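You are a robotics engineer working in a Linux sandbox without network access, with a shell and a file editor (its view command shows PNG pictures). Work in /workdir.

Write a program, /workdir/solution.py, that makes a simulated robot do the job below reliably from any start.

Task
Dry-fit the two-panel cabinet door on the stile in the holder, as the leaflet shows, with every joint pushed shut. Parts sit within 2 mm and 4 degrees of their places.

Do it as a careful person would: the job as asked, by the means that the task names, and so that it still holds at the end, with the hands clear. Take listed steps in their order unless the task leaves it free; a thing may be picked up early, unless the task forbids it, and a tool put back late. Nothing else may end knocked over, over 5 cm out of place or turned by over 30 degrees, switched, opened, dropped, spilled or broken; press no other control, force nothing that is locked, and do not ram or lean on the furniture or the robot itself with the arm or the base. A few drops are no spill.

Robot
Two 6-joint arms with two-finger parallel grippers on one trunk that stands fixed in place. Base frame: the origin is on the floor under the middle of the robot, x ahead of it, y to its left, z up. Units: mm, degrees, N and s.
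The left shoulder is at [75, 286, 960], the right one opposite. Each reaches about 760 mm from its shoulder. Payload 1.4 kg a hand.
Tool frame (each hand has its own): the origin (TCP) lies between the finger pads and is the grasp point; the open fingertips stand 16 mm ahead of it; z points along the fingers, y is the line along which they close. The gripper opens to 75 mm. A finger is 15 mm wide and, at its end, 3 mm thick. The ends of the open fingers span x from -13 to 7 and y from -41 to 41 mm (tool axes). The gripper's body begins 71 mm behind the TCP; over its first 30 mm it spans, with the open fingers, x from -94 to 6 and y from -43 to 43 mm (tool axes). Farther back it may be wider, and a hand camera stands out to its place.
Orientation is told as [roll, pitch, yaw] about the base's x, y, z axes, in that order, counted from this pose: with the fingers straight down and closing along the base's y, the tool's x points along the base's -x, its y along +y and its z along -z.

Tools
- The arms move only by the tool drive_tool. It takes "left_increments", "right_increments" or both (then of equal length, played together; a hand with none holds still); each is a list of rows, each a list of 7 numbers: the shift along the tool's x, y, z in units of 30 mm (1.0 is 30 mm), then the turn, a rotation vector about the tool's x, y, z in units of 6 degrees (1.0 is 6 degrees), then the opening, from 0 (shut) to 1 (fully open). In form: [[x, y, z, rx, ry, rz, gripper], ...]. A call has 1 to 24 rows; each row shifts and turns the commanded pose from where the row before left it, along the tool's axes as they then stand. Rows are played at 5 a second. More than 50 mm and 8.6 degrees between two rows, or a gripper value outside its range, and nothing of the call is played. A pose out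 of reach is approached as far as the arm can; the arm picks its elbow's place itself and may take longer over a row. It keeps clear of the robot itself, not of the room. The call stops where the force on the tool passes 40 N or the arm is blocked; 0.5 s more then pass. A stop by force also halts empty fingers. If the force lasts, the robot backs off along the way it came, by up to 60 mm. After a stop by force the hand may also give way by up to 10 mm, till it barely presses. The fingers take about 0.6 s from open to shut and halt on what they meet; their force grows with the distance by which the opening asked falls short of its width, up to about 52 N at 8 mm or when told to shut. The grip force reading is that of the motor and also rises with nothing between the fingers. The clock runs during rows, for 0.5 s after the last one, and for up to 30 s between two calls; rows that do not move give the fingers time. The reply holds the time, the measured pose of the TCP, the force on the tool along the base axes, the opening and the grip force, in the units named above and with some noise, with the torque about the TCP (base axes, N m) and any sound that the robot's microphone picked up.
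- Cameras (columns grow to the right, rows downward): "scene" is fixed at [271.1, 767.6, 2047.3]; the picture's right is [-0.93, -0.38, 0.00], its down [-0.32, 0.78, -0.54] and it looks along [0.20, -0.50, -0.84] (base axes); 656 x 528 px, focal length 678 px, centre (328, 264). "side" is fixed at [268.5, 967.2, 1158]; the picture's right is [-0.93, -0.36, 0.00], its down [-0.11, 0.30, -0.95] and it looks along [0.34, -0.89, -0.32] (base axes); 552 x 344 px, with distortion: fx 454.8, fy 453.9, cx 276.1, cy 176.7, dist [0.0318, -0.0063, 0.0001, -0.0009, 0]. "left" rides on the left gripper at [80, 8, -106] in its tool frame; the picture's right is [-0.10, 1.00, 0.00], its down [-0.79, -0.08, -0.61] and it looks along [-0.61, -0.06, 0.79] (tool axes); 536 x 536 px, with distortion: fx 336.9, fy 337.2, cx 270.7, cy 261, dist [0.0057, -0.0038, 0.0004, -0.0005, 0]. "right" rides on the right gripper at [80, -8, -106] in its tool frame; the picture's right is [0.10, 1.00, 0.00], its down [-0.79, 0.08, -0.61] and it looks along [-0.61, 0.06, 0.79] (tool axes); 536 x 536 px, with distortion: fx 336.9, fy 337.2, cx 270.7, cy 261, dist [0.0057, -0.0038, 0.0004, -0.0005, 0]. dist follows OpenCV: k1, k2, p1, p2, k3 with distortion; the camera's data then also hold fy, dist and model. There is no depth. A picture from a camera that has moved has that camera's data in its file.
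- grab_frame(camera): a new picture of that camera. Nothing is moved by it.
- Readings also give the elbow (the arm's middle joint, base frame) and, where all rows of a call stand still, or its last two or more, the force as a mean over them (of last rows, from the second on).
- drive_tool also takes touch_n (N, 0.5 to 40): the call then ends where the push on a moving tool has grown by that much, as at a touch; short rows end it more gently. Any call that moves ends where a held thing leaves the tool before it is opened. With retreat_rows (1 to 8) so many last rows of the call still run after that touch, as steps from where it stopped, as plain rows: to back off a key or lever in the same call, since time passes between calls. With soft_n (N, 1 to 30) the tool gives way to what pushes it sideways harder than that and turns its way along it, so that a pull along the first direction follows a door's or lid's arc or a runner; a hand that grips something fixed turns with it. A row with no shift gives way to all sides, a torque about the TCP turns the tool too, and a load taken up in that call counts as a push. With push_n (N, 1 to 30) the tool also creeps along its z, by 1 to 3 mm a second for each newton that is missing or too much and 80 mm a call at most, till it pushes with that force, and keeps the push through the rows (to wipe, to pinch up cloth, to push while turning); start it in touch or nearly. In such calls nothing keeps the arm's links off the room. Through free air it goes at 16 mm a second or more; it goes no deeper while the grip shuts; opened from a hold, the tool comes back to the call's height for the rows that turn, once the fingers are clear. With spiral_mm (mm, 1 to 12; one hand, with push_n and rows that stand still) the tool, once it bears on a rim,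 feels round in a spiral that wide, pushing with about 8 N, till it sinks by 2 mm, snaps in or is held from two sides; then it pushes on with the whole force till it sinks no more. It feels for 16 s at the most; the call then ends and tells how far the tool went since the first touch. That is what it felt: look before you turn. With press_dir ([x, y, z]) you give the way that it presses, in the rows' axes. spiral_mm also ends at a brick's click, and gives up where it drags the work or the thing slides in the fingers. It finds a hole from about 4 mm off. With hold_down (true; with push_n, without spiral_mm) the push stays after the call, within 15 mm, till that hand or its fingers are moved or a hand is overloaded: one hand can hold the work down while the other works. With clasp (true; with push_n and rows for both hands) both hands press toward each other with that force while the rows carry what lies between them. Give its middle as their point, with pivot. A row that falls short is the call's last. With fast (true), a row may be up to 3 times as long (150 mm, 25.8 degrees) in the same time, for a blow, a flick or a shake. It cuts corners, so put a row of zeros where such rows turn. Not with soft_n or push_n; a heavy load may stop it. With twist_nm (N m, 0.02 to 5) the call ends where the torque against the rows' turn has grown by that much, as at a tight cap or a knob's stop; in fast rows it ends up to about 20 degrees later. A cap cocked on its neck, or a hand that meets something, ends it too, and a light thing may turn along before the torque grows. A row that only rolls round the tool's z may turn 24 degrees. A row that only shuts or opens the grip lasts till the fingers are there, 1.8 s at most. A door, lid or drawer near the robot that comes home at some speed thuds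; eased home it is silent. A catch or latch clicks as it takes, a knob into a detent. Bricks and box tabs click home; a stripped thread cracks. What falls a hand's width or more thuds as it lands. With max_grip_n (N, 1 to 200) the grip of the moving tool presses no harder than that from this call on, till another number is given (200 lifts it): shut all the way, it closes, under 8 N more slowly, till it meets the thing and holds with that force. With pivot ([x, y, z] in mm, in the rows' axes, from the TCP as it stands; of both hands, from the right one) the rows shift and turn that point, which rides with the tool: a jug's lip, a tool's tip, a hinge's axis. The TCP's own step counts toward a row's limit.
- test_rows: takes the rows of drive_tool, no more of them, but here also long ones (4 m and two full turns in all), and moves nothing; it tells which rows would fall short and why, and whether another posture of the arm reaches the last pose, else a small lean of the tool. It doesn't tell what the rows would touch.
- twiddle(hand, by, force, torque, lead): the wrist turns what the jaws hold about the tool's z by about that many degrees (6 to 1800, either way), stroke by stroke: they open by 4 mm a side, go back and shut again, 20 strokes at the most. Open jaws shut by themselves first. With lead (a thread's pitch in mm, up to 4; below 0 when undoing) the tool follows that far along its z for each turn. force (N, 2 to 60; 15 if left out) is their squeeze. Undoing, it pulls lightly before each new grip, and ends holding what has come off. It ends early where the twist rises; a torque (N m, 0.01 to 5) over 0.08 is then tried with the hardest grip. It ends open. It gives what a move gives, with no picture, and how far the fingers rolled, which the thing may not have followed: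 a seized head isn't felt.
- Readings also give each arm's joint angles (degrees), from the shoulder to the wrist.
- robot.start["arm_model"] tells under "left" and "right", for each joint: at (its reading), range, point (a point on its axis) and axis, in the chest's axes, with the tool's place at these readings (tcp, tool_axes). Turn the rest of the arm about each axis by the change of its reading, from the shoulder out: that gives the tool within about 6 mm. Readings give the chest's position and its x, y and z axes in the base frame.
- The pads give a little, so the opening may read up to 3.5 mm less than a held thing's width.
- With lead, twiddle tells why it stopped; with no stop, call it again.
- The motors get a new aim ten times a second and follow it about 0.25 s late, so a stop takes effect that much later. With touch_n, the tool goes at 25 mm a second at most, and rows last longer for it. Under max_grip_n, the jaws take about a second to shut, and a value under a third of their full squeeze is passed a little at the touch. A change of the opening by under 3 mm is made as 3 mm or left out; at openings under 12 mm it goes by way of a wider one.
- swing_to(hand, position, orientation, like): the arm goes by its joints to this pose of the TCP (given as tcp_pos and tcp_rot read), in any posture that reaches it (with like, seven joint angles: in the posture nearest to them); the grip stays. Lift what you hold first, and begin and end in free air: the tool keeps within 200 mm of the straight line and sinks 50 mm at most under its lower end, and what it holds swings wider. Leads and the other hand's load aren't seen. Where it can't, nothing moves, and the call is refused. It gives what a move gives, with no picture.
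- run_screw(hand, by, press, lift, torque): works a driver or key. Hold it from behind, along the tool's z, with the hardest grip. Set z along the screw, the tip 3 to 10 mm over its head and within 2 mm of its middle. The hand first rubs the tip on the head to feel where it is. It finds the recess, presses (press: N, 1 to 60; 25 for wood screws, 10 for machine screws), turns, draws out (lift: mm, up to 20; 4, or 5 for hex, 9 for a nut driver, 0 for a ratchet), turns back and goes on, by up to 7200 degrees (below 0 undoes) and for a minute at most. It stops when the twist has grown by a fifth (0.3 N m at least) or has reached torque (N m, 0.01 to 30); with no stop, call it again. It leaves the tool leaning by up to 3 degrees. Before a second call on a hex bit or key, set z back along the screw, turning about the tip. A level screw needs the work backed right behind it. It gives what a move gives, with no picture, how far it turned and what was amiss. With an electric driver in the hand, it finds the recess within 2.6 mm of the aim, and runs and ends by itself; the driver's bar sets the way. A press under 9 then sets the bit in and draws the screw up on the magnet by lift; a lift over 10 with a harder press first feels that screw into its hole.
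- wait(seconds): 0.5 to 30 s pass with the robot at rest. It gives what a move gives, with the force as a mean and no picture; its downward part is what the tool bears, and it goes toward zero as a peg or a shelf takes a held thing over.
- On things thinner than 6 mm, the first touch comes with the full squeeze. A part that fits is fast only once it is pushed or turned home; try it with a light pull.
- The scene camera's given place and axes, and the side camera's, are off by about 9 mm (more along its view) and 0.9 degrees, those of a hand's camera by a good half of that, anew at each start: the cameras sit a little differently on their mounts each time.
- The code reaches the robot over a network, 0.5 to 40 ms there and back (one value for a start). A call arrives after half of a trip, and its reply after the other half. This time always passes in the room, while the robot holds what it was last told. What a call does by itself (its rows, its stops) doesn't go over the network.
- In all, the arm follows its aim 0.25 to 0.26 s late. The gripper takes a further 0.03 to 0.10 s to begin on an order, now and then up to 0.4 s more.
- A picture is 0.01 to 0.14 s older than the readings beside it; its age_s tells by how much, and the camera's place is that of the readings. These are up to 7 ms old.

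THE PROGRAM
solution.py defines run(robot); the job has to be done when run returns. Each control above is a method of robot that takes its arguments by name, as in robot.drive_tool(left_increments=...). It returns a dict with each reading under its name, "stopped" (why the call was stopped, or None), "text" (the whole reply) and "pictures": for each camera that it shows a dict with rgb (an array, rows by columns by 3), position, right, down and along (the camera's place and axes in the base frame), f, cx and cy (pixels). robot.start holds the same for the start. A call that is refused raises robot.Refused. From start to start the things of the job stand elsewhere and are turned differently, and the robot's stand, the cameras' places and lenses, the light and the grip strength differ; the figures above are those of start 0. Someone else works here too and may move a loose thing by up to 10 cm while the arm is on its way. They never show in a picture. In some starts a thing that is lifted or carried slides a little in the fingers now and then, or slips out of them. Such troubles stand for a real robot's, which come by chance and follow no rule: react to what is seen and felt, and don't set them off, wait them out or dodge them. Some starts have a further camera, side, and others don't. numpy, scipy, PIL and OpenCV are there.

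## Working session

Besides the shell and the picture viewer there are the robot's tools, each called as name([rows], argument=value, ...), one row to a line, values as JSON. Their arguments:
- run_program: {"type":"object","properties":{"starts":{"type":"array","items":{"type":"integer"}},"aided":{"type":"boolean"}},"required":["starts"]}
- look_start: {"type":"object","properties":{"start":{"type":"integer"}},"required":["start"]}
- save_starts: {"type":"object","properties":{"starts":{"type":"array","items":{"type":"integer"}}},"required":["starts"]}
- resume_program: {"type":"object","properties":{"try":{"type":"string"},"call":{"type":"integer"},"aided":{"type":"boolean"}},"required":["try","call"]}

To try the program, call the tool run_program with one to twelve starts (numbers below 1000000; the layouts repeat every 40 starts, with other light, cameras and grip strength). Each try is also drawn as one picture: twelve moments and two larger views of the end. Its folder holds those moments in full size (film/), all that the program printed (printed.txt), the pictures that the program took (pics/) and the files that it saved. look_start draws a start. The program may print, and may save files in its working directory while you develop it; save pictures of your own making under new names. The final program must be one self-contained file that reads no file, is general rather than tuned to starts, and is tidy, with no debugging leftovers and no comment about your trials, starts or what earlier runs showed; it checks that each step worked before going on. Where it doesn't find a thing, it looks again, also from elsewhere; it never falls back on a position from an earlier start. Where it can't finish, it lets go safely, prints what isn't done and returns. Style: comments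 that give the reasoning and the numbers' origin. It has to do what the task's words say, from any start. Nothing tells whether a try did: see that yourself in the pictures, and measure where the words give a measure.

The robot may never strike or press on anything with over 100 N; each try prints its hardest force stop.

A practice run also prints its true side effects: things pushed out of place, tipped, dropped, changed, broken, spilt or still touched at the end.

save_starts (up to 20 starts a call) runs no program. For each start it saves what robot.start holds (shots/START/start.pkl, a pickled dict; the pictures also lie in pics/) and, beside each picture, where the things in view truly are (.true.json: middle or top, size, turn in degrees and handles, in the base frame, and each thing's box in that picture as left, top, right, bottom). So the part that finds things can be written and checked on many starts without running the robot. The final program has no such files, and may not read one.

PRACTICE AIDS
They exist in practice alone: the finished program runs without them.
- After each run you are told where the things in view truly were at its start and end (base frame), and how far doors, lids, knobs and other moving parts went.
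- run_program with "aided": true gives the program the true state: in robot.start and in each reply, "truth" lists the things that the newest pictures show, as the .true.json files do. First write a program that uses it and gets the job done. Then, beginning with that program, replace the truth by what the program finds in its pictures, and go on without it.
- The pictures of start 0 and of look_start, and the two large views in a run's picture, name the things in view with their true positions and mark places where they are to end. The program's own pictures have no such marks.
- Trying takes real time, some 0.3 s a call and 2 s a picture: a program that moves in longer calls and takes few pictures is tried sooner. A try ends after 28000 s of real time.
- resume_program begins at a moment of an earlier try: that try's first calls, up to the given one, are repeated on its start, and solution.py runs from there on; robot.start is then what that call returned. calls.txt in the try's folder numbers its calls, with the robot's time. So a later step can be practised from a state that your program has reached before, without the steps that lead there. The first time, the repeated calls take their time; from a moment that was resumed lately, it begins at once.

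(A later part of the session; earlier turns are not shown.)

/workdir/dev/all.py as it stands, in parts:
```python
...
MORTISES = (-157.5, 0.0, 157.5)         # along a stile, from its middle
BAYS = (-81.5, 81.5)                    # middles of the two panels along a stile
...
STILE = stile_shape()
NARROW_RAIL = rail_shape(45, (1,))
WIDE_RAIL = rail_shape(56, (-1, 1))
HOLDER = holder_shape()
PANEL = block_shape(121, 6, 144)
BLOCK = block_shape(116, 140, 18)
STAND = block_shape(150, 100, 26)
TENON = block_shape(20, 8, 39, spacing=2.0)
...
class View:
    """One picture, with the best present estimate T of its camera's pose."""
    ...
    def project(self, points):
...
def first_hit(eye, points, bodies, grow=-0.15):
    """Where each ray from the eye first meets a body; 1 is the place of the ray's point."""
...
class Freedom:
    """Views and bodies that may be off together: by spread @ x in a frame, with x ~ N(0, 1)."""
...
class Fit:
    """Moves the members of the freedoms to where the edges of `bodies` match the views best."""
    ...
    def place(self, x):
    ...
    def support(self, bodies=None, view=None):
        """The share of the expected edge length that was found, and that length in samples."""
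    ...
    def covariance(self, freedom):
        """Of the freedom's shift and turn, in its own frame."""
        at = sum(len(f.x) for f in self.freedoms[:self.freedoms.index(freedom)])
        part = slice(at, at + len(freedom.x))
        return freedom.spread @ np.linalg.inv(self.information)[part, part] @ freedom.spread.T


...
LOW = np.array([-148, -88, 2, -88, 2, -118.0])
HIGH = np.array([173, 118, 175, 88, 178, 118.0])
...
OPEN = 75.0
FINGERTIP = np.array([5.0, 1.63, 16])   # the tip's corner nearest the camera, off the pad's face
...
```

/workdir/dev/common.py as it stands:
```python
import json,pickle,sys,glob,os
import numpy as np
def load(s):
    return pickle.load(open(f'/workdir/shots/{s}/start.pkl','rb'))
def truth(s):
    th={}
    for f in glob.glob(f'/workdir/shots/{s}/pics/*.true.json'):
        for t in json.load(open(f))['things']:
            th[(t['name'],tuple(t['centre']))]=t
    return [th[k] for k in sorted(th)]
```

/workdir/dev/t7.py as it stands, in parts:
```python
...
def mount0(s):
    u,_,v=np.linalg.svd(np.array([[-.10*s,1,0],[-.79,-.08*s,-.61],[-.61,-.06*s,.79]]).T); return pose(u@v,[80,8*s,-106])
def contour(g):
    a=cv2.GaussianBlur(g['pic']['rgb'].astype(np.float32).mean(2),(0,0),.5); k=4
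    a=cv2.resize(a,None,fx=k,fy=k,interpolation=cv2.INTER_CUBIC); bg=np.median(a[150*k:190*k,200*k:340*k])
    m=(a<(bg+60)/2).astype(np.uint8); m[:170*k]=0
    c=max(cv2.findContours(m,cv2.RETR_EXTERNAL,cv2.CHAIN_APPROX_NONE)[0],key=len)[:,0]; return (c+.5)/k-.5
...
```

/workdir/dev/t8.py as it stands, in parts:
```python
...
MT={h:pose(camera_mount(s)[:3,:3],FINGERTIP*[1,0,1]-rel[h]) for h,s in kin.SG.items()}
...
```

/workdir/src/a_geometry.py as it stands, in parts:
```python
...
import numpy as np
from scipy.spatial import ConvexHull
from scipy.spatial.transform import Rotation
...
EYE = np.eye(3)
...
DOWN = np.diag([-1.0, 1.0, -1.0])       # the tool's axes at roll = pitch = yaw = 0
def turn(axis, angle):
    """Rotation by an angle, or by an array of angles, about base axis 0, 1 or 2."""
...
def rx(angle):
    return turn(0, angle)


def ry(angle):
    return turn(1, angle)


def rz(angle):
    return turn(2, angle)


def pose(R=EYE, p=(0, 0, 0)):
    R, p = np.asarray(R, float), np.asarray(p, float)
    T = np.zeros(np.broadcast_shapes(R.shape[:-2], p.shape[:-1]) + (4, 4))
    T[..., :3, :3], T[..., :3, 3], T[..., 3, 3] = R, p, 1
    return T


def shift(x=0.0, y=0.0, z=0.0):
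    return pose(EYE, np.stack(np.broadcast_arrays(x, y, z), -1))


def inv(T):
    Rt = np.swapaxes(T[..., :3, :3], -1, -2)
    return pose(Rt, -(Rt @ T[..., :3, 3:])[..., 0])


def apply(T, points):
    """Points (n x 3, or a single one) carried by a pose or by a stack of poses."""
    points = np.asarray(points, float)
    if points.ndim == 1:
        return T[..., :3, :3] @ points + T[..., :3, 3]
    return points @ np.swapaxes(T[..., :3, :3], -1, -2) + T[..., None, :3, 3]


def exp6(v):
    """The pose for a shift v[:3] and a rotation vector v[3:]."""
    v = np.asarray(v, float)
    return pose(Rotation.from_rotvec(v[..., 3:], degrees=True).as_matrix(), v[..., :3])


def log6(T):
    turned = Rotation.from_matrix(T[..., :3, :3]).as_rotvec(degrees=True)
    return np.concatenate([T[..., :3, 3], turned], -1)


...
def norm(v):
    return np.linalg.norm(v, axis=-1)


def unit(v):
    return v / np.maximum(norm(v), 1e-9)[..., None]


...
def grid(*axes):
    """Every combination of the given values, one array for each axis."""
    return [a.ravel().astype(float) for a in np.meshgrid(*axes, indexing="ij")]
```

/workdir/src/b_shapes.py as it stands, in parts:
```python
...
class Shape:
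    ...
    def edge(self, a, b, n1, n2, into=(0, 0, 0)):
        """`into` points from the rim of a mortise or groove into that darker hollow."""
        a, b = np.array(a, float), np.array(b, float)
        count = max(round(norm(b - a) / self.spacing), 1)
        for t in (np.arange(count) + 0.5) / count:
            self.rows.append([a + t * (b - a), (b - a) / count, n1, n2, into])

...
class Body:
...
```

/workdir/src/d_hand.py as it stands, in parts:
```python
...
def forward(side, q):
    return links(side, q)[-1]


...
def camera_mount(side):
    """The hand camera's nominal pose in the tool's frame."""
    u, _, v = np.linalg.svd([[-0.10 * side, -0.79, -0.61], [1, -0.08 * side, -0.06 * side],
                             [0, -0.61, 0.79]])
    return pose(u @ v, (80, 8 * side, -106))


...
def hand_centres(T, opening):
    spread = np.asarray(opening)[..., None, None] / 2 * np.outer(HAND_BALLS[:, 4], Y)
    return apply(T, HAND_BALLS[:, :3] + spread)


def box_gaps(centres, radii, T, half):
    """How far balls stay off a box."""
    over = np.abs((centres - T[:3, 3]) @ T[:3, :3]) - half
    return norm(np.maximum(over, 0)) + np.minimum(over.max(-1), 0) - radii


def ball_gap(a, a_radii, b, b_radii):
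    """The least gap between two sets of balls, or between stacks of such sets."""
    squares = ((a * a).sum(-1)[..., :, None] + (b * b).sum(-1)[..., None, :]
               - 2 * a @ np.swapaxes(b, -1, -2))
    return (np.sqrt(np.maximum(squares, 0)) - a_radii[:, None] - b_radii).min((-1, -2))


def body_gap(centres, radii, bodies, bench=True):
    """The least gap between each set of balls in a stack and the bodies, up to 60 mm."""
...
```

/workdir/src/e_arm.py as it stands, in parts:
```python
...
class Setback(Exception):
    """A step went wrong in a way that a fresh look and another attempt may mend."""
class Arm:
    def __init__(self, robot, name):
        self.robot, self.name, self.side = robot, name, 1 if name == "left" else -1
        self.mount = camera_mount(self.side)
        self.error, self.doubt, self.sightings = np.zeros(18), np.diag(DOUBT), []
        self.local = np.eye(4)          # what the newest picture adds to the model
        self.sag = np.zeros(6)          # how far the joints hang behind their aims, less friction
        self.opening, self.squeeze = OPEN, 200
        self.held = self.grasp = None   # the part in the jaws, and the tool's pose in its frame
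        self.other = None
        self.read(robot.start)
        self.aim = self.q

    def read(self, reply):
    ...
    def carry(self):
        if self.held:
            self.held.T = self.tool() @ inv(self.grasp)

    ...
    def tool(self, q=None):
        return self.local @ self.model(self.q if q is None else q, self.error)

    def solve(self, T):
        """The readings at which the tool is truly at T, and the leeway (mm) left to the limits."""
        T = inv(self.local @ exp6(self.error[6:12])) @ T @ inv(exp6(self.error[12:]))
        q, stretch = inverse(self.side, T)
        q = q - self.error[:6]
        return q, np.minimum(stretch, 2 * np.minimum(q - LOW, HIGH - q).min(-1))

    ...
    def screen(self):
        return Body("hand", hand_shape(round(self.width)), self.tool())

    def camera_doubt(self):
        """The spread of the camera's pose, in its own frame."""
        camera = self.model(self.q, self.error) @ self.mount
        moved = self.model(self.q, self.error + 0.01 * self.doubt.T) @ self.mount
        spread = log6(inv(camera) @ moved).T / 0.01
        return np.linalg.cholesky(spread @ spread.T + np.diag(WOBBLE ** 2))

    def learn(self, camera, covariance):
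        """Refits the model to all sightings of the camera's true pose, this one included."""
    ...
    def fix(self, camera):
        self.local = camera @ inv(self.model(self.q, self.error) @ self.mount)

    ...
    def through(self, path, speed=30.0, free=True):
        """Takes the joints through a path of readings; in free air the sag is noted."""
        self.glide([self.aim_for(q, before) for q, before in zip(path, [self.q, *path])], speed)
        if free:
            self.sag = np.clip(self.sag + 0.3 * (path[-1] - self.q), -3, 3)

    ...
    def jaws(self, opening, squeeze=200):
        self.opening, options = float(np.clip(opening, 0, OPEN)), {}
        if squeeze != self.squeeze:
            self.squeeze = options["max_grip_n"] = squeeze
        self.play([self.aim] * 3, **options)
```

```bash
cd /workdir; cat > src/f_parts.py <<'E'


# ---------------------------------------------------------------------------
# The parts: how they can be gripped, and where they go
# ---------------------------------------------------------------------------

PINCH = np.array([0, 0, 9.0])           # middle of the fingertips' bearing, in the tool's frame
HALF_TURNS = [pose(R) for R in (EYE, rz(180), rx(180), ry(180))]


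def grips(closing, points, approaches, beyond, cost=0.0):
    """Tool poses that close along a part's axis, with the tips `beyond` mm past a point."""
    return [(pose(np.column_stack([np.cross(y, z), y, z]), p + (beyond - 16) * z), closing, cost)
            for p in np.array(points, float) for z in approaches
            for y in (EYE[closing], -EYE[closing])]


def fan(middle, axis, angles):
    return turn(axis, np.array(angles)) @ middle


class Kind:
    """`flips` leave the part the same; the grasps are given once and repeated for every flip."""

    def __init__(self, shape, weight, flips, grasps):
        self.shape, self.weight, self.flips = shape, weight, np.array(flips)
        radius = shape.half[1]
        x, z = grid(*[np.linspace(radius - h, h - radius, int(np.ceil(h / 9)) + 1)
                      for h in shape.half[::2]])
        self.balls, self.radii = np.column_stack([x, 0 * x, z]), np.full(len(x), radius)
        rows = {tuple((flip @ T).round(1).ravel() + 0.0): (flip @ T, 2 * shape.half[axis], cost)
                for flip in HALF_TURNS for T, axis, cost in grasps}
        T, width, cost = map(np.array, zip(*rows.values()))
        palm = hand_centres(T, width)[:, ~FINGER_BALLS]
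        free = box_gaps(palm, HAND_BALLS[~FINGER_BALLS, 3], np.eye(4), shape.half).min(1) > 5
        self.grasps = Grasps(T[free], width[free], cost[free])


class Grasps:
    def __init__(self, T, width, cost):
        self.T, self.width, self.cost = T, width, cost

    def __getitem__(self, index):
        return Grasps(self.T[index], self.width[index], self.cost[index])


def rail_grasps():
    """Across the width the fingers cross the grooves; along them they could slip in."""
    return (grips(0, [(0, 0, z) for z in (0, 22, 44)], fan(Y, 0, range(-60, 61, 15)), 5)
            + grips(1, [(0, 0, z) for z in (0, 25, 50)], fan(-Z, 1, range(0, 151, 30)), 3, 0.1))


# Weights are those of pine, beech and plywood of these sizes.
TENON_KIND = Kind(TENON, 0.04, HALF_TURNS,
                  grips(0, [(0, 0, 10.5)], fan(-Z, 0, (0, 20, 35, 45, 52, 60, 70, 80, 90)), 6.5)
                  + grips(0, [(0, 0, 10.5)], fan(-Z, 0, (60, 75, 90, 105, 120)), 1.0, 1.0)
                  + grips(1, [(0, 0, 10.5)], fan(-Z, 1, (0, 25, 50, 75)), 4.5, 0.2))
NARROW_KIND = Kind(NARROW_RAIL, 0.5, HALF_TURNS[::2], rail_grasps())
WIDE_KIND = Kind(WIDE_RAIL, 0.6, HALF_TURNS, rail_grasps())
STILE_KIND = Kind(STILE, 1.5, HALF_TURNS[:2], [
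    grasp for x in (0, 32, 60) for grasp in
    grips(1, [(x, 0, 8)], fan(-Z, 1, range(-60, 61, 15)), 2, x / 150)
    + (grips(2, [(x, 0, 0)], fan(Y, 2, range(-45, 46, 15)), 5, x / 150) if x else [])])
PANEL_KIND = Kind(PANEL, 0.6, HALF_TURNS,
                  grips(1, [(x, 0, 60) for x in (0, 24, 48)], fan(-Z, 1, range(-60, 61, 20)), 3)
                  + grips(1, [(48.5, 0, z) for z in (0, 30, 58)],
                          fan(-X, 1, range(-60, 61, 20)), 3))


class Part(Body):
    def __init__(self, name, kind, T):
        super().__init__(name, kind.shape, T)
        self.kind = kind


class Seat:
    """A part's place. It goes in straight down and first meets its mates `entry` mm above it.

    `holds` are the heights at which it may be let go, and `leans` the angles by which the hand
    may be out of line with it where the arm does not reach otherwise.
    """

    def __init__(self, name, kind, host, T, entry, holds, leans=(0,)):
        self.name, self.kind, self.host, self.offset = name, kind, host, T
        self.entry, self.holds, self.leans = entry, holds, leans
        self.part = None

    @property
    def T(self):
        return self.host.T @ self.offset
E
cat > src/g_cell.py <<'E'


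# ---------------------------------------------------------------------------
# The work cell: what is known of the things, looking at them, and getting past them
# ---------------------------------------------------------------------------

SOFT = 0.5                              # less support than this: not seen where it was expected


class Cell:
    def __init__(self, robot):
        self.robot, self.bodies, self.fixed = robot, [], []
        self.left, self.right = self.arms = [Arm(robot, name) for name in ("left", "right")]
        self.left.other, self.right.other = self.right, self.left
        self.rng = np.random.default_rng(1)
        self.holder = None

    # -- looking

    def picture(self, camera):
        view = View(self.robot.grab_frame(camera=camera)["pictures"][camera])
        view.screens = [arm.screen() for arm in self.arms]
        return view

    def view(self, arm):
        view = self.picture(arm.name)
        view.T = arm.tool() @ arm.mount
        return view

    def look(self, arms, freedoms=(), reach=12, views=None):
        """Fits the hand cameras, and what the freedoms set free, to new pictures.

        Nothing is changed unless every freed body that is in sight was found.
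        """
        views = views or [self.view(arm) for arm in arms]
        cameras = [Freedom([view] + [arm.held] * bool(arm.held), view.T, arm.camera_doubt())
                   for arm, view in zip(arms, views)]
        freed = [body for freedom in freedoms for body in freedom.members]
        fit = Fit(views, list(dict.fromkeys(self.fixed + freed)), self.bodies,
                  [*freedoms, *cameras], reach)
        fit.found = fit.support()[0] > SOFT and fit.support()[1] > 8 and all(
            share > SOFT or length < 5 for share, length in
            (fit.support(freedom.members) for freedom in freedoms))
        if not fit.found:
            fit.place(0 * fit.x)
            return fit
        for arm, view, camera in zip(arms, views, cameras):
            share, length = fit.support(self.fixed, view)
            if share > 0.6 and length > 60 and not arm.loaded:
                arm.learn(view.T, fit.covariance(camera))
            arm.fix(view.T)
        for arm in self.arms:
            if arm.held:
                arm.grasp = inv(arm.held.T) @ arm.tool() if arm.held in freed else arm.grasp
        return fit

    @staticmethod
    def in_jaws(arm, mm=2.5, degrees=5.0):
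        """A gripped part can slide along the pads and turn about the line of closing."""
        return Freedom([arm.held], arm.tool() @ shift(*PINCH), [mm, 0.4, mm, 0.8, degrees, 0.8])

    # -- getting about

    def obstacles(self, *but):
        return [body for body in self.bodies if body not in but]

    def gaps(self, arm, q, opening=None, but=()):
        """How far the arm, and what it holds, stays clear of all else in these postures."""
        balls, other = arm.balls(q, opening), arm.other.balls()
        things = self.obstacles(arm.held, *but)
        gap = np.minimum(body_gap(balls, ARM_RADII, things),
                         ball_gap(balls, ARM_RADII, other, ARM_RADII))
        if arm.held:
            kind = arm.held.kind
            part = apply(arm.tool(q) @ inv(arm.grasp), kind.balls)
            own = slice(len(HAND_BALLS), None)
            gap = np.minimum.reduce([
                gap, body_gap(part, kind.radii, things), ball_gap(part, kind.radii, other, ARM_RADII),
                ball_gap(part, kind.radii, balls[..., own, :], ARM_RADII[own])])
        return gap

    def route(self, arm, goal):
        """The shortest clear way over a few likely stops; its legs are only checked when needed."""
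        ends = np.array([arm.q, goal])
        tools, end_gaps = arm.tool(ends), self.gaps(arm, ends)

        def clear(q):
            # The soft arm strays by about 10 mm on the way; near the ends less room must do.
            away = norm(arm.tool(q)[:, None, :3, 3] - tools[:, :3, 3])
            needed = np.minimum((end_gaps - 2 + 0.2 * away).min(1), 16)
            return self.gaps(arm, q) > needed

        stops = [shift(back, 0, up) @ tools @ shift(z=out) for back, up, out in
                 ((0, 50, 0), (0, 0, -60), (-40, 110, 0), (-90, 60, 0), (-90, 190, 0))]
        stops, leeway = arm.solve(np.vstack(stops))
        stops = stops[leeway > 2]
        for count in (0, 60, 200):
            share = self.rng.uniform(size=(count, 6))
            extra = ends[0] + share * (ends[1] - ends[0]) + self.rng.normal(size=(count, 6)) * 22
            nodes = np.clip(np.vstack([stops, extra - (0, 15, 0, 0, 0, 0)]), LOW + 4, HIGH - 4)
            nodes[:, 2] = np.maximum(nodes[:, 2], 22)
            nodes = np.vstack([ends, nodes[clear(nodes)]]) if len(nodes) else ends
            length = norm((nodes[:, None] - nodes) * (8, 8, 6, 4, 3, 2)) + 30
            checked = set()
            for _ in range(150):
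                total, before = dijkstra(length, indices=1, return_predecessors=True)
                if np.isinf(total[0]):
                    break
                way = [0]
                while way[-1] != 1:
                    way.append(before[way[-1]])
                for a, b in set(zip(way, way[1:])) - checked:
                    leg = np.linspace(nodes[a], nodes[b], int(length[a, b] / 18) + 2)[1:-1]
                    if not clear(leg).all():
                        length[a, b] = length[b, a] = np.inf
                        break
                    checked.add((a, b))
                else:
                    return list(nodes[way[1:]])
        raise Setback(f"the {arm.name} arm finds no clear way")

    def travel(self, arm, T):
        arm.local = np.eye(4)
        arm.carry()
        goal, leeway = arm.solve(T)
        if leeway < -3:
            raise Setback(f"the {arm.name} arm does not reach")
        arm.through(self.route(arm, np.clip(goal, LOW, HIGH)), 24 if arm.held else 32)

    def park(self, arm):
        """Beside the shoulder, where the arm hides none of the bench."""
        T = pose(DOWN, (225, 500 * arm.side, 1040))
        if norm(arm.tool()[:3, 3] - T[:3, 3]) > 40:
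            self.travel(arm, T)

    def watch(self, arm, points, avoid=(), across=None, distances=(190, 260, 340)):
        """Takes the arm's camera to where it sees the points, off the other arm's postures `avoid`.

        With `across`, a line of sight at right angles to that one is preferred.
        """
        middle = points.mean(0)
        heading, dip, spin, far = grid(range(-100, 101, 20), (8, 22, 36, 50, 65),
                                       range(-90, 91, 45), distances)
        # The fingers fill the picture's lower half, so the points go 16 degrees above its middle.
        sight = rz(heading) @ ry(dip)
        upside_down = np.array([[0, 0, 1], [1, 0, 0], [0, 1, 0]])
        cameras = pose(sight @ upside_down @ rz(spin) @ rx(-16),
                       middle - far[:, None] * sight[..., 0])
        q, leeway = arm.solve(cameras @ inv(arm.mount))
        cost = far / 200 + np.abs(spin) / 400 + norm(q - arm.q) / 400
        if across is not None:
            cost += 1.5 * np.abs(sight[..., 0] @ unit(across))
        index = np.flatnonzero(leeway > 10)
        index = index[self.gaps(arm, q[index]) > 22]
        other, screens = arm.other, [arm.other.screen()]
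        for posture in avoid:
            index = index[ball_gap(arm.balls(q[index]), ARM_RADII, other.balls(posture, OPEN),
                                   ARM_RADII) > 30]
            screens = [Body("hand", screens[0].shape, other.tool(posture))]
        for i in index:
            local = apply(inv(cameras[i]), points)
            slope = local[:, :2] / np.maximum(local[:, 2:], 1)
            seen = (np.abs(slope) < 0.72).all(1) & (slope[:, 1] < -0.05)
            seen &= first_hit(cameras[i, :3, 3], points, screens) > 1
            cost[i] += 4 * (1 - seen.mean())
        for i in index[np.argsort(cost[index])][:4]:
            try:
                return self.travel(arm, cameras[i] @ inv(arm.mount))
            except Setback:
                continue
        raise Setback(f"the {arm.name} arm finds no place to look from")

    # -- the cameras on the hands

    def find_fingers(self, arm):
        """Locates the camera on its mount from the fingertips, seen dark against the wall."""
        for pitch, heading in ((78, -10), (88, -35), (70, 10), (95, 0)):
            self.travel(arm, pose(rz(heading * arm.side) @ ry(-pitch) @ DOWN,
                                  (450, 300 * arm.side, 1120)))
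            mounts = []
            for opening in (45, OPEN):
                arm.jaws(opening)
                mounts.append(mount_from_tips(self.picture(arm.name), arm.side, arm.width))
            if np.abs(log6(inv(mounts[0]) @ mounts[1])).max() < 0.8:
                arm.mount = mounts[1]
                return
        raise Setback(f"the {arm.name} camera does not show its fingertips")


def mount_from_tips(view, side, width):
    """The camera's pose in the tool's frame that puts both fingertips where the picture has them."""
    view.T = nominal = camera_mount(side)
    tips = np.array([(FINGERTIP + width / 2 * Y) * (1, sign, 1) for sign in (-1, 1)])
    seen = []
    for tip in tips:
        # A window round the tip, enlarged five times and turned so that the tip points up.
        at, up = view.project(np.array([tip, tip + X]))
        up = unit(up - at)
        right = np.array([-up[1], up[0]])
        v, u = np.mgrid[-45:45:0.2, -45:45:0.2]
        where = (at + u[..., None] * right - v[..., None] * up).astype(np.float32)
        grey = cv2.remap(view.channels[..., 0], where, None, cv2.INTER_CUBIC)
        dark = grey < (np.percentile(grey, 3) + np.percentile(grey, 60)) / 2
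        top = np.argmax(dark.any(1))
        seen.append(where[top, int(np.flatnonzero(dark[top:top + 7].any(0)).mean()) if dark.any()
                          else 0])

    def misses(x):
        view.T = nominal @ exp6([*x[:3], 0, 0, x[3]])
        return np.append((view.project(tips) - seen).ravel(), x[3] / 5)

    misses(least_squares(misses, np.zeros(4)).x)
    return view.T
E
sed -i 's/^from scipy.spatial import ConvexHull/from scipy.optimize import least_squares\nfrom scipy.sparse.csgraph import dijkstra\nfrom scipy.spatial import ConvexHull/' src/a_geometry.py
sed -i 's/^        self.other = None/        self.other, self.loaded = None, False/' src/e_arm.py
cd dev; OMP_NUM_THREADS=1 python - <<'E'
from core import *
np.set_printoptions(precision=2)
for k in (TENON_KIND,NARROW_KIND,WIDE_KIND,STILE_KIND,PANEL_KIND): print(len(k.grasps.T),len(k.balls))
print(len(HAND_BALLS))
for run in ('006_start10','006_start36'):
    for g in pickle.load(open(f'../runs/{run}/log.pkl','rb')):
        h=g['cam']
        if g['tag']=='wall' and g['r'][h+'_grip_width']>30: print(h,log6(mount_from_tips(View(g['pic']),1 if h=='left' else -1,g['r'][h+'_grip_width'])))
E
```

```text
136 12
260 36
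256 45
192 84
244 72
128
left [  75.61    4.47 -104.19  -28.3   -31.37   91.64]
left [  75.53    4.41 -104.09  -28.31  -31.36   91.67]
left [  75.61    4.47 -104.19  -28.3   -31.37   91.64]
right [  79.25   -2.29 -105.77  -30.5   -27.66   80.97]
right [  79.14   -2.22 -105.77  -30.49  -27.67   80.94]
right [  79.25   -2.29 -105.77  -30.5   -27.66   80.97]
left [  85.59    7.41 -111.03  -28.22  -31.41   91.42]
left [  85.86    7.39 -111.42  -28.28  -31.38   91.59]
left [  85.76    7.43 -111.33  -28.22  -31.41   91.42]
right [  79.87   -7.93 -106.83  -30.48  -27.67   80.91]
right [  79.94   -7.96 -106.98  -30.48  -27.67   80.92]
right [  79.8    -7.88 -106.7   -30.48  -27.67   80.92]
```

```bash
cd /workdir/dev; OMP_NUM_THREADS=1 python - <<'E'
from t8 import *
np.set_printoptions(precision=2)
print(log6(camera_mount(1)),log6(mount0(1)))
for g in pickle.load(open('../runs/006_start10/log.pkl','rb')):
    h=g['cam']
    if g['tag']=='wall' and h=='left' and g['r'][h+'_grip_width']>30:
        w=g['r'][h+'_grip_width']; v=View(g['pic']); tips=np.array([(FINGERTIP + w / 2 * Y) * (1, sign, 1) for sign in (-1, 1)])
        v.T=MT[h]; a=v.project(tips); v.T=mount_from_tips(v,1,w); print(w,a.ravel(),v.project(tips).ravel())
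        c=contour(g); print([c[np.argmin(c[:,1]+1000*(abs(c[:,0]-u[0])>15))] for u in a])
E
```

```text
[  80.      8.   -106.    -28.4   -31.32   91.91] [  80.      8.   -106.    -28.4   -31.32   91.91]
75.1 [184.42 225.56 372.43 209.16] [182.95 225.6  373.23 209.95]
[array([184.38, 225.12]), array([372.12, 209.88])]
40.0 [225.47 221.99 329.21 212.94] [224.54 222.18 329.63 213.47]
[array([225.88, 221.88]), array([329.38, 213.12])]
75.1 [184.42 225.56 372.43 209.16] [182.95 225.6  373.23 209.95]
[array([184.88, 225.12]), array([372.62, 209.62])]
```

```bash
cd /workdir; python - <<'E'
s=open('src/g_cell.py').read()
s=s.replace('''        at, up = view.project(np.array([tip, tip + X]))
        up = unit(up - at)
        right = np.array([-up[1], up[0]])
''','''        at, beside = view.project(np.array([tip, tip + Y]))
        right = unit(beside - at)
        up = np.array([right[1], -right[0]])
''')
open('src/g_cell.py','w').write(s)
E
cd dev; OMP_NUM_THREADS=1 python - <<'E'
from core import *
np.set_printoptions(precision=2)
for run in ('006_start10','006_start36'):
    for g in pickle.load(open(f'../runs/{run}/log.pkl','rb')):
        h=g['cam']
        if g['tag']=='wall' and g['r'][h+'_grip_width']>30: print(h,log6(mount_from_tips(View(g['pic']),1 if h=='left' else -1,g['r'][h+'_grip_width']))[:3],end=' ')
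    print()
E
```

```text
left [  76.45    4.38 -105.63] left [  76.24    4.38 -105.28] left [  76.52    4.43 -105.76] right [  79.93   -2.29 -106.95] right [  79.89   -2.15 -107.01] right [  79.93   -2.29 -106.95] 
left [  86.56    7.39 -112.7 ] left [  86.45    7.4  -112.42] left [  86.56    7.39 -112.7 ] right [  80.77   -7.96 -108.4 ] right [  80.92   -7.9  -108.56] right [  80.69   -7.91 -108.26] 
```

```bash
cd /workdir; cat > src/h_plan.py <<'E'


# ---------------------------------------------------------------------------
# Planning: which hand grips a part how, and whether it has to change hands on its way
# ---------------------------------------------------------------------------

APPROACH = 42.0                         # a grasp is looked at from this far back along the fingers
HANDOVER = 1.0                          # costs are counted in hand-overs


def tipped(T, axis, angle, centre=None):
    """Tool poses turned about an axis through their pinch, or through another centre."""
    R = exp6(np.concatenate([0 * axis, axis * angle], -1))[..., :3, :3]
    centre = apply(T, PINCH) if centre is None else centre
    return pose(R, centre - (R @ centre[..., None])[..., 0]) @ T


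def cramp(gap, leeway):
    """What it costs to work close to things, or close to the arm's limits."""
    return np.where((gap > 0.5) & (leeway > 1), 0.7 * np.clip(1 - gap / 8, 0, 1)
                    + 0.6 * np.clip(1 - leeway / 35, 0, 1) ** 2, np.inf)


def pick_pose(arm, part, grasp, lean):
    """Where the jaws shut. A leaning hand tips the part into line as it grips and lifts."""
    T = part.T @ grasp
    across = unit(T[..., :3, 1] * (1, 1, 0))
    outward = np.sign((across * (T[..., :3, 3] - (60, 300 * arm.side, 0))).sum(-1, keepdims=True))
    return tipped(T, np.cross(across * outward, Z), lean)


def pick_opening(width, lean):
    return np.minimum(width + 20 + lean / 2, OPEN)


def pick_options(cell, arm, part):
    """The cost of each grasp for taking the part from where it rests, and the lean it needs."""
    grasps = part.kind.grasps
    best, leans = np.full(len(grasps.T), np.inf), np.zeros(len(grasps.T))
    for lean in part.kind.leans:
        T = pick_pose(arm, part, grasps.T, lean)
        q, leeway = arm.solve(np.array([T, T @ shift(z=-APPROACH / 2), T @ shift(z=-APPROACH),
                                        shift(z=part.kind.lift) @ T]))
        leeway, cost = leeway.min(0), grasps.cost + (lean / 25) ** 2
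        i = np.flatnonzero((leeway > 1) & (cost < best))
        balls = arm.balls(q[:3, i], pick_opening(grasps.width[i], lean))
        cost = cost[i] + cramp(body_gap(balls, ARM_RADII, cell.bodies).min(0), leeway[i])
        leans[i[cost < best[i]]] = lean
        best[i] = np.minimum(best[i], cost)
    return best, leans


class Fitting:
    """One way to put a part into its seat: turned by a flip, with the hand leaning forward."""

    def __init__(self, seat, flip, lean, hold):
        self.seat, self.flip, self.lean, self.hold = seat, flip, lean, hold

    @property
    def axis(self):
        return self.seat.T[:3, 0] * -np.sign(self.seat.T[1, 0])

    def upright(self, grasp, height):
        """The tool's pose with the part straight above its seat and only the hand leaning."""
        T = shift(z=height) @ self.seat.T @ self.flip @ grasp
        return tipped(T, self.axis, self.lean)

    def tilted(self, grasp, height):
        """The tool's pose with the part leaning too, about its lower edge."""
        T = shift(z=height) @ self.seat.T
        foot = T[:3, 3] - Z * self.seat.kind.shape.half[2]
        return tipped(T @ self.flip @ grasp, self.axis, self.lean, foot)


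def seat_options(cell, arm, part, seat, grasps):
    """The cost of each grasp for fitting the part, and the way that it would be fitted."""
    best, ways = np.full(len(grasps.T), np.inf), np.full(len(grasps.T), None)
    things = cell.obstacles(part)
    for lean, flip, (hold, extra) in itertools.product(seat.leans, part.kind.flips, seat.holds):
        way = Fitting(seat, flip, lean, hold)
        cost = grasps.cost + extra + (lean / 18) ** 2
        i = np.flatnonzero(cost < best)
        G = grasps.T[i]
        last = way.upright(G, hold)
        q, leeway = arm.solve(np.array([last, last @ shift(z=-25), way.upright(G, seat.entry - 2),
                                        way.tilted(G, seat.entry + 10)]))
        leeway = leeway.min(0)
        i, q, leeway = i[leeway > 1], q[:, leeway > 1], leeway[leeway > 1]
        gap = body_gap(arm.balls(q, grasps.width[i] + 6), ARM_RADII, things).min(0)
        cost = cost[i] + cramp(gap, leeway)
        ways[i[cost < best[i]]] = way
        best[i] = np.minimum(best[i], cost)
    return best, ways


class Meetings:
    """Random poses of a part in the air over the bench, where both hands may reach it."""

    def __init__(self, cell, part):
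        self.cell, self.part, count = cell, part, 700
        x = max(cell.holder.T[0, 3] - 150, 390)
        self.T = pose(Rotation.random(count, random_state=cell.rng).as_matrix(),
                      cell.rng.uniform((x - 30, -70, 860), (x + 40, 70, 1080), (count, 3)))

    def reached(self, arm, grasps):
        return arm.solve(self.T @ grasps.T[:, None])[1] > 20

    def costs(self, giver, given, taken):
        """For every pair of a grasp of the giver and one of the other hand."""
        chances = self.reached(giver, given) @ self.reached(giver.other, taken).T.astype(float)
        cost = np.full(chances.shape, np.inf)
        holding = hand_centres(given.T, given.width + 6)
        taking = hand_centres(taken.T, pick_opening(taken.width, 0) - 6)
        for i, row in enumerate(chances):
            j = np.flatnonzero(row > 1)
            gap = ball_gap(holding[i], HAND_BALLS[:, 3], taking[j], HAND_BALLS[:, 3])
            cost[i, j] = np.where(gap > 4, HANDOVER + 1 / row[j] + np.clip(1 - gap / 16, 0, 1),
                                  np.inf)
        return cost

    def best(self, giver, given, taken):
        """The part's pose at which one pair of grasps has the most room, or None."""
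        taker, kind, things = giver.other, self.part.kind, self.cell.obstacles(self.part)
        backs = shift(z=np.array([0, -APPROACH / 2, -APPROACH]))[:, None]
        (a, a_leeway), (b, b_leeway) = (arm.solve(self.T @ G.T @ backs)
                                        for arm, G in ((giver, given), (taker, taken)))
        leeway = np.minimum(a_leeway, b_leeway).min(0)
        i = np.flatnonzero(leeway > 8)
        a, b = giver.balls(a[:, i], given.width + 8), taker.balls(b[:, i], taken.width + 14)
        part, arms = apply(self.T[i], kind.balls), slice(len(HAND_BALLS), None)
        room = np.minimum.reduce([
            body_gap(a, ARM_RADII, things).min(0), body_gap(b, ARM_RADII, things).min(0),
            body_gap(part, kind.radii, things),
            *(ball_gap(p[0][:, arms], ARM_RADII[arms], q[0], ARM_RADII) for p, q in ((a, b), (b, a))),
            *(ball_gap(p[0][:, arms], ARM_RADII[arms], part, kind.radii) for p in (a, b))])
        hands = np.minimum(ball_gap(a[0], ARM_RADII, b, ARM_RADII),
                           ball_gap(a, ARM_RADII, b[0], ARM_RADII)).min(0)
        cost = self.T[i, 2, 3] / 200 - np.minimum(room, 45) / 30 - np.minimum(leeway[i], 50) / 50
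        cost[(room < 18) | (hands < 2)] = np.inf
        return self.T[i[cost.argmin()]] if np.isfinite(cost).any() else None


def cheapest(cost, count):
    index = np.argsort(cost)[:count]
    return index[np.isfinite(cost[index])]


class Plan:
    """The cheapest chain of grasps from where a part is into its seat; only its start is kept.

    `arm` has or takes the part by `grasp` (leaning by `lean`). It then fits it in the `way`
    given, or else passes it on at the pose `meeting` to the other hand's grasp `taken`.
    """

    def __init__(self, cell, part, seat):
        grasps, self.cost = part.kind.grasps, np.inf
        self.way = self.meeting = None
        ends = {arm: seat_options(cell, arm, part, seat, grasps) for arm in cell.arms}
        holder = cell.hand_with(part)
        if holder:
            held = Grasps(holder.grasp[None], np.array([holder.width]), np.zeros(1))
            starts = {holder: (held, np.zeros(1), np.zeros(1))}
        else:
            starts = {arm: (grasps, *pick_options(cell, arm, part)) for arm in cell.arms}
        for arm, (first, cost, leans) in starts.items():
            end, ways = seat_options(cell, arm, part, seat, first) if holder else ends[arm]
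            i = np.argmin(cost + end)
            if cost[i] + end[i] < self.cost:
                self.cost, self.way = cost[i] + end[i], ways[i]
                self.arm, self.grasp, self.lean = arm, first[i], leans[i]
        meetings = Meetings(cell, part)
        for twice, (arm, (first, cost, leans)) in itertools.product((0, 1), starts.items()):
            end = ends[arm if twice else arm.other][0]
            if cost.min() + end.min() + (1 + twice) * HANDOVER >= self.cost:
                continue
            i, k = cheapest(cost, 12 if twice else 36), cheapest(end, 16 if twice else 48)
            if twice:
                j = np.arange(len(grasps.T))
                back = meetings.costs(arm, grasps[k], grasps).T + end[k]
            else:
                j, back = k, end[k, None]
            there = cost[i, None] + meetings.costs(arm, first[i], grasps[j]) + grasps.cost[j]
            for _ in range(25):
                total = there + back.min(1)
                a, b = np.unravel_index(total.argmin(), total.shape)
                c = back[b].argmin()
                if total[a, b] >= self.cost:
                    break
                if twice and meetings.best(arm.other, grasps[j[b]], grasps[k[c]]) is None:
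                    back[b, c] = np.inf
                elif (meeting := meetings.best(arm, first[i[a]], grasps[j[b]])) is None:
                    there[a, b] = np.inf
                else:
                    self.cost, self.way, self.meeting = total[a, b], None, meeting
                    self.arm, self.grasp, self.lean = arm, first[i[a]], leans[i[a]]
                    self.taken = grasps[j[b]]
E
python - <<'E'
s=open('src/f_parts.py').read()
s=s.replace('''    def __init__(self, shape, weight, flips, grasps):
        self.shape, self.weight, self.flips = shape, weight, np.array(flips)
''','''    def __init__(self, shape, weight, flips, grasps, lift=32, leans=(0,)):
        self.shape, self.weight, self.flips = shape, weight, np.array(flips)
        self.lift, self.leans = lift, leans
''')
s=s.replace("x / 150) if x else [])])","x / 150) if x else [])],\n    45, (0, 10, 20, 30, 40))")
s=s.replace("fan(-X, 1, range(-60, 61, 20)), 3))","fan(-X, 1, range(-60, 61, 20)), 3), 40, (0, 10, 20, 30, 40))")
open('src/f_parts.py','w').write(s)
s=open('src/g_cell.py').read()
s=s.replace('''    # -- looking
''','''    def hand_with(self, part):
        return next((arm for arm in self.arms if arm.held is part), None)

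    # -- looking
''')
open('src/g_cell.py','w').write(s)
E
cat > dev/sim.py <<'E'
from core import *
HOLD=pickle.load(open('/workdir/dev/holders.pkl','rb'))
class Fake:
    def __init__(s,n): s.start=load(n)
def world(cell,tr,h):
    """bodies from the truth"""
    cell.holder=Body('holder',HOLDER,pose(rz(-90),(h[0],h[1],774.5))); W=dict(stile=[],rail=[],tenon=[],panel=[])
    for t in tr:
        n=t['name']; c=np.array(t['centre'],float); R=rz(t['yaw'])
        if n=='door stile':
            if t['tilt']>45: R=R@rx(90 if np.sin(np.radians(t['yaw']))<0 else -90)
            else: c[2]+=.5
            W['stile'].append(Part('stile',STILE_KIND,pose(R,c)))
        elif 'rail' in n: W['rail'].append(Part(n,NARROW_KIND if 'narrow' in n else WIDE_KIND,pose(R@rx(90),c)))
        elif n=='beech tenon': W['tenon'].append(Part('tenon',TENON_KIND,pose(R,c)))
        elif n=='door panel': W['panel'].append(Part('panel',PANEL_KIND,pose(R,c)))
        elif n=='tenon block': W['block']=Body('block',BLOCK,pose(R,c))
    if len(W['panel'])==2: W['stand']=Body('stand',STAND,pose(W['panel'][0].T[:3,:3],np.r_[(W['panel'][0].T+W['panel'][1].T)[:2,3]/2,753]))
    cell.bodies=[cell.holder]+W['stile']+W['rail']+W['tenon']+W['panel']+[W[k] for k in('block','stand') if k in W]
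    cell.fixed=[cell.holder]
    return W
def seats(holder):
    S=[Seat('stile',STILE_KIND,holder,np.eye(4),30,[(0,0)],(0,8,15,22,30))]
    S+=[Seat('tenon%d'%i,TENON_KIND,holder,shift(x,0,22.5),19.5,[(0,0),(6,.3)]) for i,x in enumerate(MORTISES)]
    S+=[Seat('rail%d'%i,NARROW_KIND if x else WIDE_KIND,holder,pose(rz(180*(x>0)),(x,0,87.5)),19.5,[(0,0)]) for i,x in enumerate(MORTISES)]
    S+=[Seat('panel%d'%i,PANEL_KIND,holder,shift(x,0,86),138.6,[(0,0),(20,.2),(45,.5),(80,1)],(0,8,15,22,30,38)) for i,x in enumerate(BAYS)]
    S+=[Seat('tenon%d'%(i+3),TENON_KIND,holder,shift(x,0,152.5),19.5,[(0,0),(6,.3)]) for i,x in enumerate(MORTISES)]
    S+=[Seat('top',STILE_KIND,holder,pose(rx(180),(0,0,175)),19.5,[(0,0),(13,.2)],(0,8))]
    return S
E
cat > dev/t9.py <<'E'
from sim import *
for n in map(int,sys.argv[1:]):
    cell=Cell(Fake(n)); h=HOLD[n][1]; h=np.round((h[:2]-[-3,-10])/50)*50+[-3,-10]; W=world(cell,truth(n),h); out=[]; t0=time.time()
    for a in cell.arms: a.q=a.solve(pose(DOWN,(225,500*a.side,1040)))[0]
    pool=W['stile']+W['rail']+W['tenon']+W['panel']
    for s in seats(cell.holder):
        c=[p for p in pool if p.kind is s.kind]
        if not c: out.append(s.name+':none'); continue
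        p=max(c,key=lambda p:p.T[0,3]+1000*abs(p.T[2,2])) if s.name=='stile' else min(c,key=lambda p:p.T[0,3])
        if s.name=='stile' and norm(p.T[:3,3]-s.T[:3,3])<4: out.append('in')
        else:
            P=Plan(cell,p,s); e=min((seat_options(cell,a,p,s,p.kind.grasps) for a in cell.arms),key=lambda o:o[0].min()); w=e[1][e[0].argmin()]
            out.append('%s:%.1f'%(s.name[0],P.cost)+('' if s.kind not in (STILE_KIND,PANEL_KIND) else '(%s,%s,%s)'%(int(P.lean) if np.isfinite(P.cost) else '-',w and w.lean,w and w.hold)))
        pool.remove(p); p.T=s.T
    print(n,h.astype(int),' '.join(out),'%.0fs'%(time.time()-t0),flush=True)
E
cd dev; export OMP_NUM_THREADS=1; python t9.py 0 1 2 6 & python t9.py 10 14 37 38; wait
```

```text
0 [647 -60] s:2.2(0,15,0) t:1.6 t:0.3 t:0.3 r:0.4 r:0.3 r:1.5 p:inf(-,8,45) p:inf(-,30,80) t:1.8 t:0.6 t:0.7 t:inf(-,None,None) 9s
10 [597  90] s:0.4(0,8,0) t:0.3 t:0.3 t:0.3 r:0.6 r:0.4 r:1.1 p:5.6(30,22,45) p:6.2(40,0,20) t:0.7 t:1.6 t:0.7 t:inf(-,None,None) 14s
1 [597 -10] s:3.4(30,8,0) t:1.6 t:0.3 t:0.3 r:0.3 r:1.4 r:1.4 p:3.5(10,22,0) p:3.8(30,22,0) t:1.8 t:0.4 t:0.7 t:inf(-,None,None) 14s
14 [647  90] s:inf(-,22,0) t:1.6 t:0.3 t:0.3 r:0.3 r:1.6 r:2.7 p:6.9(20,38,0) p:5.4(30,8,45) t:1.0 t:1.6 t:0.8 t:inf(-,None,None) 11s
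37 [647  90] s:1.8(10,22,0) t:1.7 t:0.3 t:0.3 r:0.5 r:1.6 r:2.1 p:6.7(20,38,0) p:6.0(40,8,45) t:2.0 t:1.6 t:0.8 t:inf(-,None,None) 10s
2 [ 547 -110] s:0.0(0,0,0) t:0.3 t:0.3 t:0.3 r:0.3 r:0.3 r:0.6 p:1.4(20,8,20) p:3.0(30,15,20) t:0.7 t:0.4 t:0.7 t:2.1(0,8,0) 13s
38 [647  40] s:2.4(10,15,0) t:1.6 t:1.8 t:0.3 r:0.8 r:0.3 r:1.4 p:8.5(40,30,80) p:inf(-,22,45) t:1.9 t:1.6 t:0.7 t:inf(-,None,None) 8s
6 [647  90] s:5.7(40,22,0) t:1.6 t:1.6 t:0.3 r:0.4 r:0.4 r:1.5 p:7.5(30,38,0) p:6.2(40,8,45) t:1.8 t:1.6 t:0.8 t:inf(-,None,None) 10s
```

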